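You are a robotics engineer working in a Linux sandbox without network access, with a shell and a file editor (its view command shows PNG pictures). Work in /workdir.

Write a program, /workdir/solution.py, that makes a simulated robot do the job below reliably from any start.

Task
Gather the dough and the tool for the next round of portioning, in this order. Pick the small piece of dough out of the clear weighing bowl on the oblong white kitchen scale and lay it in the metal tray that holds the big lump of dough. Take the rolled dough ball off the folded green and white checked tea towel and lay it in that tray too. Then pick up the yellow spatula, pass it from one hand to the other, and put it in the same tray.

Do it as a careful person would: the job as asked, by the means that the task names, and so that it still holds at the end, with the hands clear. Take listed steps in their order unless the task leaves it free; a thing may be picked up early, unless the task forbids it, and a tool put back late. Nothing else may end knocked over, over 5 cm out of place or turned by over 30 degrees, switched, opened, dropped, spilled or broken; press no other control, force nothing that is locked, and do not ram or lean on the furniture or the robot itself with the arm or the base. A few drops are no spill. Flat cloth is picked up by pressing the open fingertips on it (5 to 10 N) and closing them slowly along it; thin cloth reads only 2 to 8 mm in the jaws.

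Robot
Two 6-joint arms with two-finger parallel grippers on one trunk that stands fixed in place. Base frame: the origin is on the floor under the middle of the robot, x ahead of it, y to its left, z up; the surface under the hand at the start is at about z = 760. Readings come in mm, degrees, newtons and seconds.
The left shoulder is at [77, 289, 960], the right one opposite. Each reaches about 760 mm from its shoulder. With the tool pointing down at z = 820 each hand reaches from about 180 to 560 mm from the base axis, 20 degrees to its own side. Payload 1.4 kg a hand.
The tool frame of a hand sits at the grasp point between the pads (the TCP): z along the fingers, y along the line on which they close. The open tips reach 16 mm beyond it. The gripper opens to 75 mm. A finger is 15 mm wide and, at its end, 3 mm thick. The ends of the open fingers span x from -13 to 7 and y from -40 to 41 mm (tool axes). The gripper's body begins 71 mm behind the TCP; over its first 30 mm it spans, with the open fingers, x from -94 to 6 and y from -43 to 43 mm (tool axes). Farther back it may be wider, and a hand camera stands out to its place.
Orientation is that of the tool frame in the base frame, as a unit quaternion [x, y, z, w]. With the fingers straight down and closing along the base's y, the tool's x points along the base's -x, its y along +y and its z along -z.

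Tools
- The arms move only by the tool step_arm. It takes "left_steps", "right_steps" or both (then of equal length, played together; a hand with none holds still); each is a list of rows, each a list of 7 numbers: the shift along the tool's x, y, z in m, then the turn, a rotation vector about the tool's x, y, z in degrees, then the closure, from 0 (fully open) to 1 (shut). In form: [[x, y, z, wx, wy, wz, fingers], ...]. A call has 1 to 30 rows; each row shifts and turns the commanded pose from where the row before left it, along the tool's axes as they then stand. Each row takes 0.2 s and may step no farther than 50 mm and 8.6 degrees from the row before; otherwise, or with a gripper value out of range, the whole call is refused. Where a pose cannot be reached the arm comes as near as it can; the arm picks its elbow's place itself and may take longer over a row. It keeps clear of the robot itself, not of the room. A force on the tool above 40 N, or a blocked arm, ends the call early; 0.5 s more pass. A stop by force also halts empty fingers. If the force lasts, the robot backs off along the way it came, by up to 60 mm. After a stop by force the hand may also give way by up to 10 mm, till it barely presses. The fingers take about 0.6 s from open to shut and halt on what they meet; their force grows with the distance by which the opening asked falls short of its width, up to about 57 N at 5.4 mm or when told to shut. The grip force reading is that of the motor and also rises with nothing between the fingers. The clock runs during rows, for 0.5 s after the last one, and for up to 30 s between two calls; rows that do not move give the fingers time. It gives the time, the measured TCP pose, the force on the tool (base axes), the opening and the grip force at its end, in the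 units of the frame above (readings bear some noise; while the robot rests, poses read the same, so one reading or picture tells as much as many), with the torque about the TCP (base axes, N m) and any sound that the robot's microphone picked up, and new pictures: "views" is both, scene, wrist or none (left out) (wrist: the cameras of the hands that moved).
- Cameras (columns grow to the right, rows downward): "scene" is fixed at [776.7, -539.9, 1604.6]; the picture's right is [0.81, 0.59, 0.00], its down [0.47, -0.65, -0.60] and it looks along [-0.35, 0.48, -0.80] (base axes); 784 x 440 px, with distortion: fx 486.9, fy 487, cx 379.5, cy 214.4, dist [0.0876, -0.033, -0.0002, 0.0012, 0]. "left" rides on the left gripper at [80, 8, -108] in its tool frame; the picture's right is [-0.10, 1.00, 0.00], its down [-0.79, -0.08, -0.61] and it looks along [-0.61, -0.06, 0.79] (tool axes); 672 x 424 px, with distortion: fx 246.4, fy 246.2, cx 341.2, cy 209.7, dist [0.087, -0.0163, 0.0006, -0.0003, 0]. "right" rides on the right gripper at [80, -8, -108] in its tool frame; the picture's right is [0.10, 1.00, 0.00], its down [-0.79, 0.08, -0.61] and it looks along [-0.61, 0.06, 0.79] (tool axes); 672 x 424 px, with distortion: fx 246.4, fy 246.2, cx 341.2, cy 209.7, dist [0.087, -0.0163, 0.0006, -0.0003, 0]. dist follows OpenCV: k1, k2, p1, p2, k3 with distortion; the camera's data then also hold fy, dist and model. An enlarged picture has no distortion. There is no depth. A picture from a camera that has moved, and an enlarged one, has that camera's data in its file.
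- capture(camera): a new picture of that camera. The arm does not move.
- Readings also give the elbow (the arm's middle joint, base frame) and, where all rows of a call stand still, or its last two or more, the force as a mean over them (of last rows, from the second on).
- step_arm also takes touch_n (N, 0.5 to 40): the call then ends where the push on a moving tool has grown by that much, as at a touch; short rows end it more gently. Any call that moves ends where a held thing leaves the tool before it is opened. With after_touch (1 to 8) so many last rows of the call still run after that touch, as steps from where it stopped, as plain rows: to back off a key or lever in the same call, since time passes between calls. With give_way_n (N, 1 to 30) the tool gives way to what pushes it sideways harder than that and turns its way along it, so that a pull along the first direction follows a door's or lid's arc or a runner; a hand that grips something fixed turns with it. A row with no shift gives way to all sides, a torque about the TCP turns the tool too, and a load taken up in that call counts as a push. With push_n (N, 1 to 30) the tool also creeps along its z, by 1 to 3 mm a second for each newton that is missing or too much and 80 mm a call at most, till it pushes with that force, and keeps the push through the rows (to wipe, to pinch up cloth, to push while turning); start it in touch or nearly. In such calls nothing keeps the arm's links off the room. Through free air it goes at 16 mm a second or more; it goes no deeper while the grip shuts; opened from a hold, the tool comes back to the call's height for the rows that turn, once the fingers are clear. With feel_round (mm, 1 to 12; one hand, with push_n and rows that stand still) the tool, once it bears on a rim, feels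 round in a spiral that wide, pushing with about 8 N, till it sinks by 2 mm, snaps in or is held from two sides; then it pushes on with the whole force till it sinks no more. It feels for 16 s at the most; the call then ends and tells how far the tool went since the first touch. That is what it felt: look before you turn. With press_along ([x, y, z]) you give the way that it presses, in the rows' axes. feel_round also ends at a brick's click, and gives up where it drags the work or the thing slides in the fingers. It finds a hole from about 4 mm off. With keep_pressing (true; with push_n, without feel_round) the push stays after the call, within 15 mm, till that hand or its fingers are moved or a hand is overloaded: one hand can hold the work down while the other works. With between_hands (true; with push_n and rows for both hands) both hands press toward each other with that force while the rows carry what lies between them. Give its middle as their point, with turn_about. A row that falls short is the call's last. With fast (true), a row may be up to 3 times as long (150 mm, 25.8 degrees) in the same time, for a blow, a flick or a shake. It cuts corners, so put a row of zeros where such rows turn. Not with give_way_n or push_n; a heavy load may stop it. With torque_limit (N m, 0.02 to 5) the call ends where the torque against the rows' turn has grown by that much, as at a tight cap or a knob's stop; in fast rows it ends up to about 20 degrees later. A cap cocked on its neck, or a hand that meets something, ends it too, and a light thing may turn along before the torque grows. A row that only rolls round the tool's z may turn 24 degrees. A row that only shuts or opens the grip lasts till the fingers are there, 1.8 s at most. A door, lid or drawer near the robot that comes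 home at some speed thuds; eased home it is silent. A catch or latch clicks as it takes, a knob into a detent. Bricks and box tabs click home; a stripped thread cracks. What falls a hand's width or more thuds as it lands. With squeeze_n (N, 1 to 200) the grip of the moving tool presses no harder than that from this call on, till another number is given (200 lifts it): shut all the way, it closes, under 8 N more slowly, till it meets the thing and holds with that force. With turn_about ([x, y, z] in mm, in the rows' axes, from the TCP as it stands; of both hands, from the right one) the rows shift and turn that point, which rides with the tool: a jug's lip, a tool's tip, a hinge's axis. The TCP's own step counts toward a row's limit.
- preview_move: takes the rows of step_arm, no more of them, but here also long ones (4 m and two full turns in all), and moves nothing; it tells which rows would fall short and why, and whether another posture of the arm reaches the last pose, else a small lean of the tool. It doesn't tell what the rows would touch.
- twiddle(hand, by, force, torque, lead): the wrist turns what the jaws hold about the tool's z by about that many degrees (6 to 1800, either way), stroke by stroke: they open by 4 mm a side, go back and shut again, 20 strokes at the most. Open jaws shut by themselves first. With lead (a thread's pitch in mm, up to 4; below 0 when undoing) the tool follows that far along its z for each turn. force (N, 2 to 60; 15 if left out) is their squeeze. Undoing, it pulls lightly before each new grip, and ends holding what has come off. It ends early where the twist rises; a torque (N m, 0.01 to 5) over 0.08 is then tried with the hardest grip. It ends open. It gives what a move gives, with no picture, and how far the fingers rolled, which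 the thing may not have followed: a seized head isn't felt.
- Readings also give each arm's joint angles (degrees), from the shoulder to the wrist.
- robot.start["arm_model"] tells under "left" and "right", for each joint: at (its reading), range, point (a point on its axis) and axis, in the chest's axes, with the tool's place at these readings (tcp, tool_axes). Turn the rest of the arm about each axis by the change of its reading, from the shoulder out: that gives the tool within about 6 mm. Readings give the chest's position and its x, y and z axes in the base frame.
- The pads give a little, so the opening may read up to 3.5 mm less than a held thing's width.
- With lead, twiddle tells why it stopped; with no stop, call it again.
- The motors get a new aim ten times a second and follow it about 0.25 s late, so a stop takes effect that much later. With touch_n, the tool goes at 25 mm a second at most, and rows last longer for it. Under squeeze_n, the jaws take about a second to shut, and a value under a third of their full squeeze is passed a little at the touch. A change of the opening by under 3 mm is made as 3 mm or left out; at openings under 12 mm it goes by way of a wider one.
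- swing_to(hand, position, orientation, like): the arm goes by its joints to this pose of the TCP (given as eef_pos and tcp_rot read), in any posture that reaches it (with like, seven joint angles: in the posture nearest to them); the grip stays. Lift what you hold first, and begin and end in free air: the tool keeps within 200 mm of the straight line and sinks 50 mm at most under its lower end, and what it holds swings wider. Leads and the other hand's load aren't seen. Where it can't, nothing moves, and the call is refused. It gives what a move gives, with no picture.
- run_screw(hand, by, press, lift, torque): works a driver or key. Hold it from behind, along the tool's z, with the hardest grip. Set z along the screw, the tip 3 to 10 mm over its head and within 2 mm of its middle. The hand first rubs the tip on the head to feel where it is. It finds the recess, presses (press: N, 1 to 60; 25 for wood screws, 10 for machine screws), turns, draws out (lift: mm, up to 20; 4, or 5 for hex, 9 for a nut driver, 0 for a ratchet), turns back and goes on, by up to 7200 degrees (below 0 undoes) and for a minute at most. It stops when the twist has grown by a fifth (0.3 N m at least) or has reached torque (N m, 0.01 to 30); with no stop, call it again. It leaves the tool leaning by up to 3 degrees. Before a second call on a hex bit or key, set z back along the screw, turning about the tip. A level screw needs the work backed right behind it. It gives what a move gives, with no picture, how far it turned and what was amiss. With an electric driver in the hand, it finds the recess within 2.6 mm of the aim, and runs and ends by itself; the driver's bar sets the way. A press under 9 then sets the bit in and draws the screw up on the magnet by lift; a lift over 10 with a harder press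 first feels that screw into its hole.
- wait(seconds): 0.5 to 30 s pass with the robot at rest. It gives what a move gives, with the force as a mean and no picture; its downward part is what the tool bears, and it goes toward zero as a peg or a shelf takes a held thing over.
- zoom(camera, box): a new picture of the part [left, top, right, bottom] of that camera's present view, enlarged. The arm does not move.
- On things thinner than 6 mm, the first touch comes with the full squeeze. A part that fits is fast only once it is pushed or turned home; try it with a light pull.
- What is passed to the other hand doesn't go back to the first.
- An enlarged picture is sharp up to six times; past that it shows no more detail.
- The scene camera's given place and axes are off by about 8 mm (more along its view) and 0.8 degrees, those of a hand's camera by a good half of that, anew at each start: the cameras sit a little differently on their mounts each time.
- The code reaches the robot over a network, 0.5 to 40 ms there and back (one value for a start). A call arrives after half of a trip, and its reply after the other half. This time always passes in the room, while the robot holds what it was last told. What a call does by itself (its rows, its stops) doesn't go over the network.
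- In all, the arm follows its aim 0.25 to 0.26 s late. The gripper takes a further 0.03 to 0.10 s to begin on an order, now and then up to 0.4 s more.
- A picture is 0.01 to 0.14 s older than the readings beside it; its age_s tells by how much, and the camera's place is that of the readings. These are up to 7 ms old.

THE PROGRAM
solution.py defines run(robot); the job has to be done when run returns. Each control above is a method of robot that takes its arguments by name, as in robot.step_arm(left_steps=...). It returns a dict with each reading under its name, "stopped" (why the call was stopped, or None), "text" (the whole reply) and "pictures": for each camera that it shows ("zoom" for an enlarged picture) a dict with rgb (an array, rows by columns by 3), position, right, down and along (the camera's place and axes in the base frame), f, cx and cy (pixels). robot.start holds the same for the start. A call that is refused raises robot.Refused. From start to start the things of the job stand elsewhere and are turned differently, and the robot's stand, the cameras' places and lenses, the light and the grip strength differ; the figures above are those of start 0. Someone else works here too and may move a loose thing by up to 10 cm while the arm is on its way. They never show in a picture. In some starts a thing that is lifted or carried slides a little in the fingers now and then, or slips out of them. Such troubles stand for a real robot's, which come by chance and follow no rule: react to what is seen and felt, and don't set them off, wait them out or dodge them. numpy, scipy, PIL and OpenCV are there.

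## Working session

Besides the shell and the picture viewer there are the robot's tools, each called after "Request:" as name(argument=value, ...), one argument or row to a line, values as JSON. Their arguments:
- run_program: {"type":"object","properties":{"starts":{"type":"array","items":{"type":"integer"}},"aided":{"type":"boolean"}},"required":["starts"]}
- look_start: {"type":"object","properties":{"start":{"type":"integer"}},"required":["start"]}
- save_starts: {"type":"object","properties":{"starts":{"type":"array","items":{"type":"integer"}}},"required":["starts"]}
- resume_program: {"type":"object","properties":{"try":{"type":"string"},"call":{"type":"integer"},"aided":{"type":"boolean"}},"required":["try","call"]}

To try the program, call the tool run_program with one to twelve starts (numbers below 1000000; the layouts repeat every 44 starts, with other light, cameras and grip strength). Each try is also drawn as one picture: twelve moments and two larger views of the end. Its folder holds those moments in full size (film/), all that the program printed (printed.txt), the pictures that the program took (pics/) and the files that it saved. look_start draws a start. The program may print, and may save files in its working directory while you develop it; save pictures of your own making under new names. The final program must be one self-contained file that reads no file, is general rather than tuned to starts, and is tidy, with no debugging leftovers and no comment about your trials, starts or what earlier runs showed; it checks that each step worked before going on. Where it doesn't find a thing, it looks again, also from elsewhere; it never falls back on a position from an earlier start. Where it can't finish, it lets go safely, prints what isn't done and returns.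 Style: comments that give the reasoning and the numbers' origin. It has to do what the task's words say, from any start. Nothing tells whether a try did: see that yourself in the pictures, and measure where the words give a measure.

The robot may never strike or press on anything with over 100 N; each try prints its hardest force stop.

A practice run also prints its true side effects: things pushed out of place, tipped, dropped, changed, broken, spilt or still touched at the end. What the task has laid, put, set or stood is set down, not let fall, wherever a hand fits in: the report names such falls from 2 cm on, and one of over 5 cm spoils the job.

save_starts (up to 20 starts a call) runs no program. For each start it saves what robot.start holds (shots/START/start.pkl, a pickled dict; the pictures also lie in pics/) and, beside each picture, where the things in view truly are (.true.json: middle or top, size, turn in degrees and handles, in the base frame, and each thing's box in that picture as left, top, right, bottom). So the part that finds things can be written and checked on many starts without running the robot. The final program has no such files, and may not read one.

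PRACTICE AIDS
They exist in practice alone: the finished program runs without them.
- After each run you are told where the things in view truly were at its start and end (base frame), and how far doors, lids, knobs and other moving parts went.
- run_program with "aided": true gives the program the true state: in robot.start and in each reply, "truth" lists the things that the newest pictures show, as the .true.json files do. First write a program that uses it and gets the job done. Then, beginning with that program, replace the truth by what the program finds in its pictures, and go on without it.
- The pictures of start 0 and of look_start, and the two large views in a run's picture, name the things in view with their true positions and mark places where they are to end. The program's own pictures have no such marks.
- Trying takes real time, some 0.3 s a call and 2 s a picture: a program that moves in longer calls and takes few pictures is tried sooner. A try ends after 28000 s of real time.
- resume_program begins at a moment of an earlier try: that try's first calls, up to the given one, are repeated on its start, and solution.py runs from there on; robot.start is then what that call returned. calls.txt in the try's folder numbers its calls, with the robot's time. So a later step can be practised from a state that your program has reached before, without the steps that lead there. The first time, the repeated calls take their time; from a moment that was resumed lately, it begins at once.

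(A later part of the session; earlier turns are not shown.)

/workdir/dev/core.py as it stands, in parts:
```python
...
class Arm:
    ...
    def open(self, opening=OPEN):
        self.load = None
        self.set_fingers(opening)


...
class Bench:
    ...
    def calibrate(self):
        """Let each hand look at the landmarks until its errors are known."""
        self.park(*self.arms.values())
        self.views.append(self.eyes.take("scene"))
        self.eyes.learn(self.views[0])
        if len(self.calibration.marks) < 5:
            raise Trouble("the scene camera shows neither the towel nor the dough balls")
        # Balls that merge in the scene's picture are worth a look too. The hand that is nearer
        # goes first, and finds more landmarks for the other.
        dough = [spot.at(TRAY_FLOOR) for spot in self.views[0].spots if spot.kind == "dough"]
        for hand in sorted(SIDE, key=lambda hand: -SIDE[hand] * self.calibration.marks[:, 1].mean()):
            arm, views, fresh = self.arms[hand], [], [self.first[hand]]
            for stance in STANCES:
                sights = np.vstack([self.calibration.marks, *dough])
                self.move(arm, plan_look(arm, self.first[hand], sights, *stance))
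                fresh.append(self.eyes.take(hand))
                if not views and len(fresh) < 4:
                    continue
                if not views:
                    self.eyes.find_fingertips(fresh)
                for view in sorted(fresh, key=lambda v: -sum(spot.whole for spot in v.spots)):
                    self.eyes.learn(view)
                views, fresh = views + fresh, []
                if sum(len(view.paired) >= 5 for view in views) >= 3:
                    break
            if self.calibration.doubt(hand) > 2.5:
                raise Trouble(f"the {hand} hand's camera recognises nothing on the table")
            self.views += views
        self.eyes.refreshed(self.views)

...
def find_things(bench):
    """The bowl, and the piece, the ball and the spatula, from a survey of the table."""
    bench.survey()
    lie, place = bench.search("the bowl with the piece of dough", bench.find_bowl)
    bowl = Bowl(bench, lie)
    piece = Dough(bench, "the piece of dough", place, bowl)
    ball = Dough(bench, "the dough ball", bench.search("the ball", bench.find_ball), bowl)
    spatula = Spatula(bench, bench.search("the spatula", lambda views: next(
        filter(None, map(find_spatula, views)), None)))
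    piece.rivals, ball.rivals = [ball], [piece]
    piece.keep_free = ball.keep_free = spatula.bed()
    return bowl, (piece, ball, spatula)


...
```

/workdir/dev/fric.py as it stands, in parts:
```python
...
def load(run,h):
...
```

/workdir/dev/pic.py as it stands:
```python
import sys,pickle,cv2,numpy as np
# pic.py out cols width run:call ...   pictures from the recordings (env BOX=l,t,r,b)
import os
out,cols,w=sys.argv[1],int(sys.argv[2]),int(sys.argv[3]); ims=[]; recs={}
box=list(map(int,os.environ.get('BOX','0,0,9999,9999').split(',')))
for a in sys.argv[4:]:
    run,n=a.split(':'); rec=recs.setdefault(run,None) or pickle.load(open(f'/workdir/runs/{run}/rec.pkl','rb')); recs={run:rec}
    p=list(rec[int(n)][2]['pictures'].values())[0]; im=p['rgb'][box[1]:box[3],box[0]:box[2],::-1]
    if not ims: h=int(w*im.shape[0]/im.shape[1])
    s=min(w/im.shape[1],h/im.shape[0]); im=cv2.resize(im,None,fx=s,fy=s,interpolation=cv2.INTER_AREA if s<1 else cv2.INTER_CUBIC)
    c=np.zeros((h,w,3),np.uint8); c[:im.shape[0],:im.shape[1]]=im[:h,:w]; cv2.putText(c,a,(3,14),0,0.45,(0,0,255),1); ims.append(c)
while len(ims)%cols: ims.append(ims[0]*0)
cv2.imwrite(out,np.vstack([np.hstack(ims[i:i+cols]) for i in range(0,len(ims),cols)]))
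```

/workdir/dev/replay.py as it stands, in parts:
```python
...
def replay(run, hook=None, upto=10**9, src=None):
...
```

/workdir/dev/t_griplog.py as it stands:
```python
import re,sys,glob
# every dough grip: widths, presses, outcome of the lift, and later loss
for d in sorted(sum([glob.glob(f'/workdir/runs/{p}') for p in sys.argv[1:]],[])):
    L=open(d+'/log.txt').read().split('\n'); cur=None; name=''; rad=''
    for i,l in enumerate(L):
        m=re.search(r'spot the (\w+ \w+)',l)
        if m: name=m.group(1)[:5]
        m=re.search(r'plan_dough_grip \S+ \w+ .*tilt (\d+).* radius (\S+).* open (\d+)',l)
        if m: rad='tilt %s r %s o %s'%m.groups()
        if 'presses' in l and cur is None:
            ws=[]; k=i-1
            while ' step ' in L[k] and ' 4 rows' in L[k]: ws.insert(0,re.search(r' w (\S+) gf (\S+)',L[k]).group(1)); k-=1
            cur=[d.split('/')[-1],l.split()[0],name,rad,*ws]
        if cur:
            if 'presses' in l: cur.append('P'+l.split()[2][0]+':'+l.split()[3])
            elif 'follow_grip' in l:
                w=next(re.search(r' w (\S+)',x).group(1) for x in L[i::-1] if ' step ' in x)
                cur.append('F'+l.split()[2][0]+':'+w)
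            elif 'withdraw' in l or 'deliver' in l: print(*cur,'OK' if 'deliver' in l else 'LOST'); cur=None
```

```bash
cd /workdir; python dev/t_griplog.py '048*' | cut -c5-150; python dev/t_touch.py '048*' | tail -8; for r in 122 104 171 210; do echo == $r; grep -v "capture\|plan_\|(moved)\|look (\|fit \|travel" runs/048_start$r/log.txt | grep -B13 -m1 "follow_grip False" | sed 's/the commanded pose is now.*//; s/(0\.[0-9]s)//; s/the piece of dough/P/; s/the dough ball/B/' | cut -c1-130; done
```

```text
start104 [55] piece tilt 9 r 12.4 o 39 28.0 24.0 18.2 PT:18.2 FT:18.2 FF:21.2 LOST
start104 [89] piece tilt 6 r 11.7 o 37 27.0 23.0 18.0 14.2 PT:14.2 FT:14.2 FT:14.2 FT:14.2 OK
start104 [125] dough tilt 6 r 14.2 o 43 32.0 27.2 24.4 PT:24.4 FT:24.4 FT:24.0 FT:24.0 OK
start122 [45] piece tilt 6 r 12.1 o 38 28.0 23.1 19.2 PT:19.2 FT:19.2 FT:18.9 FT:18.9 OK
start122 [91] dough tilt 30 r 14.5 o 43 32.9 27.6 24.8 PF:24.8 PT:22.0 FT:22.0 FT:21.0 FF:21.0 LOST
start122 [129] dough tilt 21 r 12.3 o 39 25.5 20.6 17.8 PT:17.8 FT:17.8 FT:17.8 FT:17.8 OK
start127 [51] piece tilt 6 r 12.1 o 38 28.1 22.9 19.2 PT:19.2 FT:19.2 FT:19.2 FT:19.2 OK
start127 [98] dough tilt 27 r 14.3 o 43 31.8 28.1 22.2 PF:22.2 PT:19.2 FT:19.2 FT:19.2 FT:19.2 OK
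start148 [55] piece tilt 9 r 12.3 o 39 28.1 24.1 20.2 PT:20.2 FT:20.2 LOST
start148 [94] dough tilt 6 r 14.0 o 42 32.3 27.3 23.3 PT:23.3 FT:23.3 FT:23.3 FT:23.3 OK
start166 [55] piece tilt 6 r 12.0 o 38 27.9 23.1 19.1 PT:19.1 FT:19.1 FT:18.9 FT:18.9 OK
start166 [101] dough tilt 24 r 14.0 o 42 31.9 27.1 24.2 PF:24.2 PF:20.5 PT:14.7 FT:14.7 FT:14.5 FT:14.5 OK
start171 [52] piece tilt 6 r 12.3 o 39 28.0 24.1 19.9 PT:19.9 FT:19.9 FT:19.9 FT:19.9 OK
start171 [91] dough tilt 5 r 14.1 o 43 31.9 27.7 24.4 PT:24.4 FT:24.4 FF:21.8 LOST
start171 [123] dough tilt 18 r 13.9 o 42 28.0 24.1 20.2 PT:20.2 FT:20.2 FT:19.9 FT:19.9 OK
start210 [56] piece tilt 12 r 11.9 o 38 27.0 22.9 19.2 PT:19.2 FT:19.2 FT:18.9 FT:18.9 OK
start210 [101] dough tilt 6 r 14.5 o 43 32.9 27.9 25.1 PT:25.1 FF:25.1 FF:24.8 LOST
start210 [136] dough tilt 3 r 13.8 o 44 33.8 28.8 24.8 21.1 PT:21.1 FF:21.1 FT:20.8 FT:20.8 OK
start78 [56] piece tilt 6 r 12.2 o 38 27.9 24.1 20.1 PT:20.1 FT:20.1 LOST
start78 [104] dough tilt 6 r 14.7 o 43 33.0 28.2 24.5 PT:24.5 FF:24.5 FT:24.1 FT:24.1 OK
-20 -1 0 [] gf>0.6 0 mz>2 0
-1 1 2 [(('piece', 'OK'), 2)] gf>0.6 0 mz>2 0
1 2 1 [(('piece', 'LOST'), 1)] gf>0.6 0 mz>2 0
2 3 3 [(('ball', 'OK'), 3)] gf>0.6 1 mz>2 0
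3 4 5 [(('piece', 'LOST'), 2), (('ball', 'LOST'), 2), (('piece', 'OK'), 1)] gf>0.6 0 mz>2 2
== 122
[91] presses False 24.8 
[92]    step r 4 rows -> [ 171.7 -445.4  789. ] F [-0.8  0.5  2.9] w 22.0 gf 0.3 
[93] presses True 22.0 
[95] follow_grip True [ 1.   0.  13.1] err [-1.7 -3.8 -0.3] 
[96]    step r 12 rows -> [ 173.5 -445.   829.8] F [-0.5 -0.3 -1.7] w 21.0 gf 0.1 
[96] go       miss [ 0.4  1.2 -4.4] 
[98] follow_grip True [ 0.6  0.  12.9] err [-1.9 -1.  40.2] 
[99]    step r 12 rows -> [ 176.  -446.4  897.6] F [ 0.1 -1.3 -0.9] w 21.0 gf 0.0 
[99] go       miss [ 2.  -1.1 -0.3] 
[100]    step r 19 rows -> [ 385.7 -498.6  907.2] F [-4.2  1.5 -0.7] w 21.0 gf 0.0 
[100] go       miss [-0.9 -0.7  0.7] 
[101]    step r 13 rows -> [ 384.2 -498.3  830.3] F [ 0.1 -0.4  2.8] w 21.0 gf 0.1 
[101] go       miss [-2.1  0.  -0.6] 
[104] follow_grip False [ 0.6  0.  12.9] err [11.5 47.  45.4] 
== 104
[49] go       miss [-0.9  2.6  0.7] 
[50]    step r 4 rows -> [ 246.4 -736.1  825.1] F [-1.3  2.2  2.9] w 38.8 gf 0.1 
[50] go       miss [-1.9  1.6  0.7] 
[51]    step r 4 rows -> [ 248.2 -735.2  825.3] F [-2.3  5.   1.9] w 39.0 gf 0.0 
[51] go       miss [-0.4  2.4  0.7] 
[51] settle right miss [-0.4  2.4  0.7] rot [0.3 0.2 0. ] 
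[52]    step r 4 rows -> [ 249.2 -737.7  825. ] F [-2.   4.2  1.9] w 28.0 gf 0.2 
[53]    step r 4 rows -> [ 249.2 -738.   825. ] F [-1.3  4.6  1.5] w 24.0 gf 0.0 
[54]    step r 4 rows -> [ 249.1 -738.9  825.3] F [-0.3  1.4  2. ] w 18.2 gf 1.1 
[55] presses True 18.2 
[57] follow_grip True [-1.6  0.   9.4] err [ 5.7 -4.5  1.8] 
[58]    step r 12 rows -> [ 247.6 -733.7  868.1] F [ 4.  -8.4 -0.6] w 21.2 gf 0.3 
[58] go       miss [ 0.3 -0.8 -2.5] 
[60] follow_grip False [-1.6  0.   9.4] err [ 4.4 -4.3 44.3] 
== 171
[82]    step r 10 rows -> [ 176.6 -429.2  823.4] F [0.6 0.  1.1] w 40.9 gf 0.1 
[82] go       miss [-0.2  0.7 -0.5] 
[84] spot B right True mark 6 used False [ 179.7 -437.3  785.8] err [ 2.7 -6.3 -0.2] 
[85]    step r 10 rows -> [ 175.  -427.7  795.4] F [-1.9  2.2  3.2] w 40.9 gf 0.1 
[85] go       miss [-0.4  1.6  0.1] 
[85] settle right miss [-0.4  1.6  0.1] rot [ 0.   0.2 -0.2] 
[86]    step r 4 rows -> [ 175.1 -428.4  795.4] F [-0.7  0.3  2.2] w 31.9 gf 0.0 
[87]    step r 4 rows -> [ 175.1 -428.5  795.4] F [-1.3  0.9  2.3] w 27.7 gf 0.1 
[88]    step r 4 rows -> [ 175.4 -428.8  795. ] F [0.7 0.  2.1] w 24.4 gf 4.3 
[91] presses True 24.4 
[93] follow_grip True [-2.2 -0.   9.1] err [ 6.9 -6.5  1.7] 
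[94]    step r 12 rows -> [ 179.7 -431.8  842.7] F [-2.4  3.  -1.2] w 21.8 gf 0.1 
[94] go       miss [ 2.2 -2.6  2.2] 
[96] follow_grip False [-2.2 -0.   9.1] err [ 8.8 -7.8 49.2] 
== 210
[90] settle right miss [-0.5  1.1  2.9] rot [0.4 0.2 0. ] 
[91]    step r 4 rows -> [ 170.2 -438.7  791.8] F [-0.4 -0.4  8.5] w 41.9 gf 0.1 
[91] go       miss [ 0.6 -0.2 -2. ] 
[92]    step r 4 rows -> [ 170.4 -438.5  792.1] F [ 0.1 -2.   4.3] w 41.9 gf 0.1 
[92] go       miss [-0.   0.1 -2.1] 
[93]    step r 4 rows -> [ 170.3 -438.3  792.3] F [ 0.3 -2.2  3.2] w 41.9 gf 0.0 
[93] go       miss [-0.   0.5 -2.4] 
[94]    step r 4 rows -> [ 170.1 -438.   792.6] F [ 1.2 -2.1  0.1] w 41.9 gf 0.0 
[94] go       miss [-0.8  0.4 -2.3] 
[95]    step r 4 rows -> [ 170.2 -437.9  792.6] F [-0.4  0.1 -1.1] w 32.9 gf 0.1 
[96]    step r 4 rows -> [ 170.3 -437.8  792.6] F [-0.2 -1.  -0.6] w 27.9 gf 0.0 
[97]    step r 4 rows -> [ 170.2 -438.4  792.5] F [0.2 0.4 0.8] w 25.1 gf 0.5 
[101] presses True 25.1 
[103] follow_grip False [-2.  -0.  13.9] err [-4.5  2.3 -0.6] 
```

```bash
cd /workdir; grep "follow_grip" runs/048_start210/log.txt | cut -c1-140 | sed -n 4,12p; grep -v "capture\|plan_\|(moved)\|look (\|fit \| go " runs/048_start210/log.txt | awk -F'[][]' '$2>=160' | grep -B14 -A22 -m1 "fitted right None" | cut -c1-210; python - <<'EOF'
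import json,glob
for t in json.load(open(glob.glob('/workdir/shots/0/pics/*scene.true.json')[0])):
    if isinstance(t,dict) and t.get('name')=='dough ball': print(t); break
EOF
```

```text
[103] follow_grip False [-2.  -0.  13.9] err [-4.5  2.3 -0.6] (0.1s)
[106] follow_grip False [-2.  -0.  13.9] err [-8.8  4.9 13. ] (0.1s)
[138] follow_grip False [-1.   0.  13.4] err [-5.   2.1 -2.4] (0.1s)
[141] follow_grip True [-8.2  0.   8.2] err [-1.1 -2.4  2.1] (0.1s)
[147] follow_grip True [-5.7  0.  10.3] err [-3.1  0.8 -2.2] (0.1s)
[178] follow_grip True grip [ 3.6  0.6 14.2] [ -8.1  -0.5 -56.4] (0.2s)
[184] follow_grip True grip [ 3.3  0.4 14. ] [ -7.8  -2.3 -56.4] (0.2s)
[195] follow_grip True grip [ 3.3  0.3 14.2] [ -7.7  -2.3 -56.4] (0.3s)
[199] follow_grip True grip [ 2.9  2.  13. ] [ -8.3  -3.1 -56.3] (0.2s)
[175]    step l 10 rows -> [ 230.4 -186.   820.4] F [-0.6  1.7 -0.3] w 10.8 gf 32.6 
[176]    step l 4 rows -> [ 230.5 -186.1  820.5] F [ 0.3  0.6 -1.4] w 10.8 gf 32.5 
[178] fitted left [ 240.7 -178.9  815.7] yaw -48.7 x.z 0.04 y.z 0.05 err [ 7.7  5.1 14.7] true yaw -48.0 change [-2.4 -0.4 -1.4] [ 0.4 -3.2 -0.8] (0.1s)
[178] follow_grip True grip [ 3.6  0.6 14.2] [ -8.1  -0.5 -56.4] (0.2s)
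[179]    step l 11 rows -> [ 231.  -186.2  884.1] F [-0.6  2.8 -1.7] w 10.8 gf 32.6 
[180]    step l 30 rows -> [488.5   4.8 887.4] F [-3.6  1.7  2.4] w 10.8 gf 31.9 
[181]    step l 5 rows -> [491.1   7.8 887.2] F [-3.9  0.   2.2] w 10.8 gf 32.2 
[181] travel left [497.2  14.2 897.3] tilt 85 q [-15.  59.  99. -57. -68. 109.] miss [-0.3 -0.5 -2.4] (0.1s)
[182]    step l 4 rows -> [491.1   7.9 887.2] F [-2.9  1.1  3.1] w 10.8 gf 32.0 
[184] fitted left [500.   -0.2 893.1] yaw 0.8 x.z 0.50 y.z 0.86 err [4.  5.8 9.1] true yaw 3.0 change [0.1 0.6 0.2] [1.8 0.3 0.1] (0.1s)
[184] follow_grip True grip [ 3.3  0.4 14. ] [ -7.8  -2.3 -56.4] (0.2s)
[185]    step r 4 rows -> [ 220.  -476.  1020.9] F [0.5 0.  0.3] w 35.0 gf 0.1 
[186]    step r 27 rows -> [448.1 -61.5 925.1] F [-2.7 -1.3  2.2] w 35.0 gf 0.1 
[186] travel right [448.6 -61.3 925.2] tilt 79 q [ 10.  36. 125. -50.  61. -96.] miss [ 3.1 -0.6 -0.9] (0.1s)
[188] fitted right None (0.1s)
[189]    step r 4 rows -> [448.1 -61.4 925.1] F [-3.  -1.4  2.2] w 35.0 gf 0.1 
[190]    step r 8 rows -> [441.6 -85.  928.4] F [ 2.6  1.2 -2.6] w 35.0 gf 0.1 
[191]    step r 26 rows -> [ 222.4 -476.2 1018. ] F [ 0.2  2.2 -1.7] w 35.0 gf 0.1 
[191] travel right [ 223. -463. 1020.] tilt 0 q [-46.  -1.  96.  81.  -1.   2.] miss [ 1.  -0.7  0.1] (0.1s)
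[192]    step r 4 rows -> [ 221.2 -476.6 1018. ] F [-1.1  1.2 -1.7] w 75.0 gf 0.1 
[192] withdraw  (0.1s)
[193]    step l 4 rows -> [492.    8.6 886.9] F [-2.7  0.5  2.4] w 10.8 gf 32.1 
[195] fitted left [500.9   0.2 893.5] yaw 1.0 x.z 0.50 y.z 0.87 err [3.9 5.2 9.5] true yaw 3.0 change [-0.   0.1 -0.2] [ 0.   0.1 -0.1] (0.2s)
[195] follow_grip True grip [ 3.3  0.3 14.2] [ -7.7  -2.3 -56.4] (0.3s)
[196]    step l 4 rows -> [491.8   8.4 887.4] F [-1.1  0.  -1.8] w 10.8 gf 32.1 
[196] travel left [497.3  14.2 896.9] tilt 84 q [-15.  58.  97. -50. -69. 104.] miss [-0.4  0.4 -1.5] (0.0s)
[197]    step l 4 rows -> [491.9   8.5 887.5] F [-0.5 -1.1 -3.2] w 10.8 gf 32.1 
[199] fitted left [498.6   1.4 892.9] yaw -1.0 x.z 0.51 y.z 0.86 err [2.6 7.4 9.9] true yaw 2.0 change [ 0.6 -1.6  1.1] [ 0.9 -0.6  0.5] (0.1s)
[199] follow_grip True grip [ 2.9  2.  13. ] [ -8.3  -3.1 -56.3] (0.2s)
[200]    step r 4 rows -> [ 220.8 -476.9 1018.7] F [ 0.4  1.3 -0.7] w 35.0 gf 0.1 
[201]    step r 27 rows -> [442.9 -58.2 925.6] F [-2.3  0.4  1.9] w 35.0 gf 0.0 
[201] travel right [445.6 -57.9 925.4] tilt 79 q [ 11.  35. 127. -53.  59. -98.] miss [ 0.7 -0.4 -0.6] (0.0s)
[203] fitted right [488.4   0.4 892.9] yaw 4.4 x.z 0.51 y.z 0.86 err [-8.6  6.4  8.9] true yaw 2.0 change [ 8.8 -5.2 -1.1] [-2.6  4.6  0.1] (0.1s)
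[204]    step r 9 rows -> [440.3 -37.6 916.6] F [-2.2 -0.1  1.9] w 35.0 gf 0.1 
[204] settle right miss [ 0.6  0.2 -1. ] rot [-0.1 -0.1 -0.3] (0.0s)
[206] fitted right [488.4  -0.9 894.4] yaw 4.7 x.z 0.50 y.z 0.86 err [-8.6  4.1  9.4] true yaw 2.0 change [ 0.8  1.3 -1.2] [-2.   0.3 -0.6] (0.0s)
[207]    step r 6 rows -> [442.1 -27.7 916. ] F [-0.8 -0.7  2. ] w 35.0 gf 0.0 
```

```bash
cd /workdir; grep "^\[10[3-9]\]" runs/048_start210/log.txt | cut -c1-150; python dev/pic.py dev/m2.png 3 672 048_start210:103 048_start210:106 048_start210:188 048_start210:138 048_start210:141 048_start210:203
```

```text
[103]    capture right
[103] follow_grip False [-2.  -0.  13.9] err [-4.5  2.3 -0.6] (0.1s)
[104]    step r 12 rows -> [ 170.9 -438.6  834.7] F [ 0.9  0.3 -2.1] w 24.8 gf 0.0 
[104] go       miss [-0.1  0.5 -3.7] (0.0s)
[106]    capture right
[106] follow_grip False [-2.  -0.  13.9] err [-8.8  4.9 13. ] (0.1s)
[107]    step r 4 rows -> [ 171.3 -438.4  836. ] F [-0.4 -0.8 -2.2] w 36.0 gf 0.0 
[108]    step r 8 rows -> [ 174.8 -440.7  861.7] F [-1.6 -0.1 -1.9] w 36.0 gf 0.0 
[108] go       miss [0.7 0.4 0.4] (0.0s)
[109]    step r 6 rows -> [ 174.7 -440.5  892.4] F [-0.1  0.4 -2.5] w 36.0 gf 0.1 
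[109] go       miss [-0.3  0.3  0.2] (0.0s)
```

View /workdir/dev/m2.png

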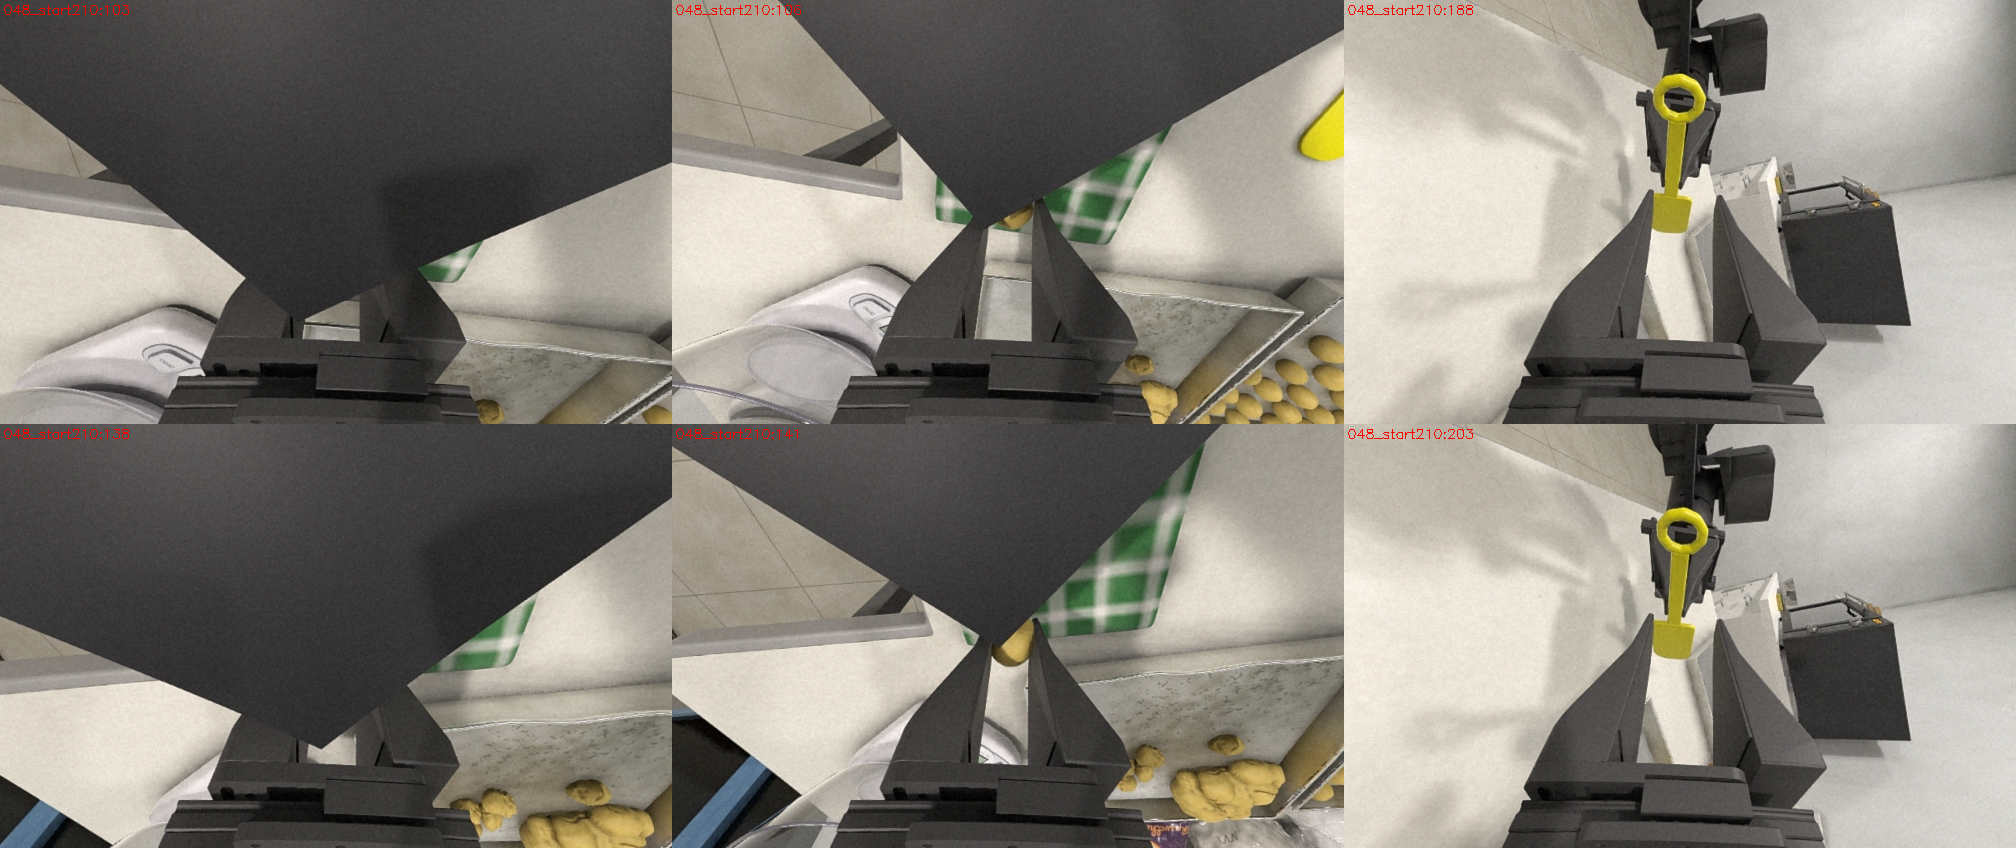

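```bash
cd /workdir; grep -H "fitted.*None" runs/0[34]*/log.txt | cut -c6-60 | tr '\n' ';' | cut -c1-2500; echo; cat > dev/t_fit.py <<'EOF'
import sys; sys.path.insert(0,'/workdir/dev')
from replay import *
np.set_printoptions(precision=1,suppress=True,linewidth=190)
run=sys.argv[1]; ns=[int(x) for x in sys.argv[2:]]; N=[0]
def hook(n,rec,G):
    N[0]=n
    if 'B' in G and not G.get('_w'):
        G['_w']=1; S=G['Spatula']; s0=S.fitted
        def fitted(s,views,guess,play):
            n=N[0]+1
            if n in ns:
                v=views[0]; v.spots=[]; v.paired={}
                pickle.dump((v.__dict__,guess,play),open(f'/tmp/fit_{run}_{n}.pkl','wb'))
            return s0(s,views,guess,play)
        S.fitted=fitted
G,rec=replay(run,hook,max(ns)+1)
EOF
timeout 500 python dev/t_fit.py 048_start210 188 203 206; ls /tmp/fit_*
```

```text
039_start15/log.txt:[120] fitted left None (0.0s);039_start34/log.txt:[129] fitted left None (0.0s);040_start83/log.txt:[207] fitted left None (0.0s);041_start76/log.txt:[147] fitted left None (0.1s);042_start76/log.txt:[136] fitted left None (0.0s);043_start33/log.txt:[97] fitted right None (0.0s);047_start120/log.txt:[165] fitted right None (0.0s);048_start148/log.txt:[128] fitted left None (0.0s);048_start166/log.txt:[184] fitted right None (0.1s);048_start210/log.txt:[188] fitted right None (0.1s);

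the dough ball: it isn't in the right hand any more
the spatula: the right hand doesn't see it
/tmp/fit_048_start210_188.pkl
/tmp/fit_048_start210_203.pkl
/tmp/fit_048_start210_206.pkl
```

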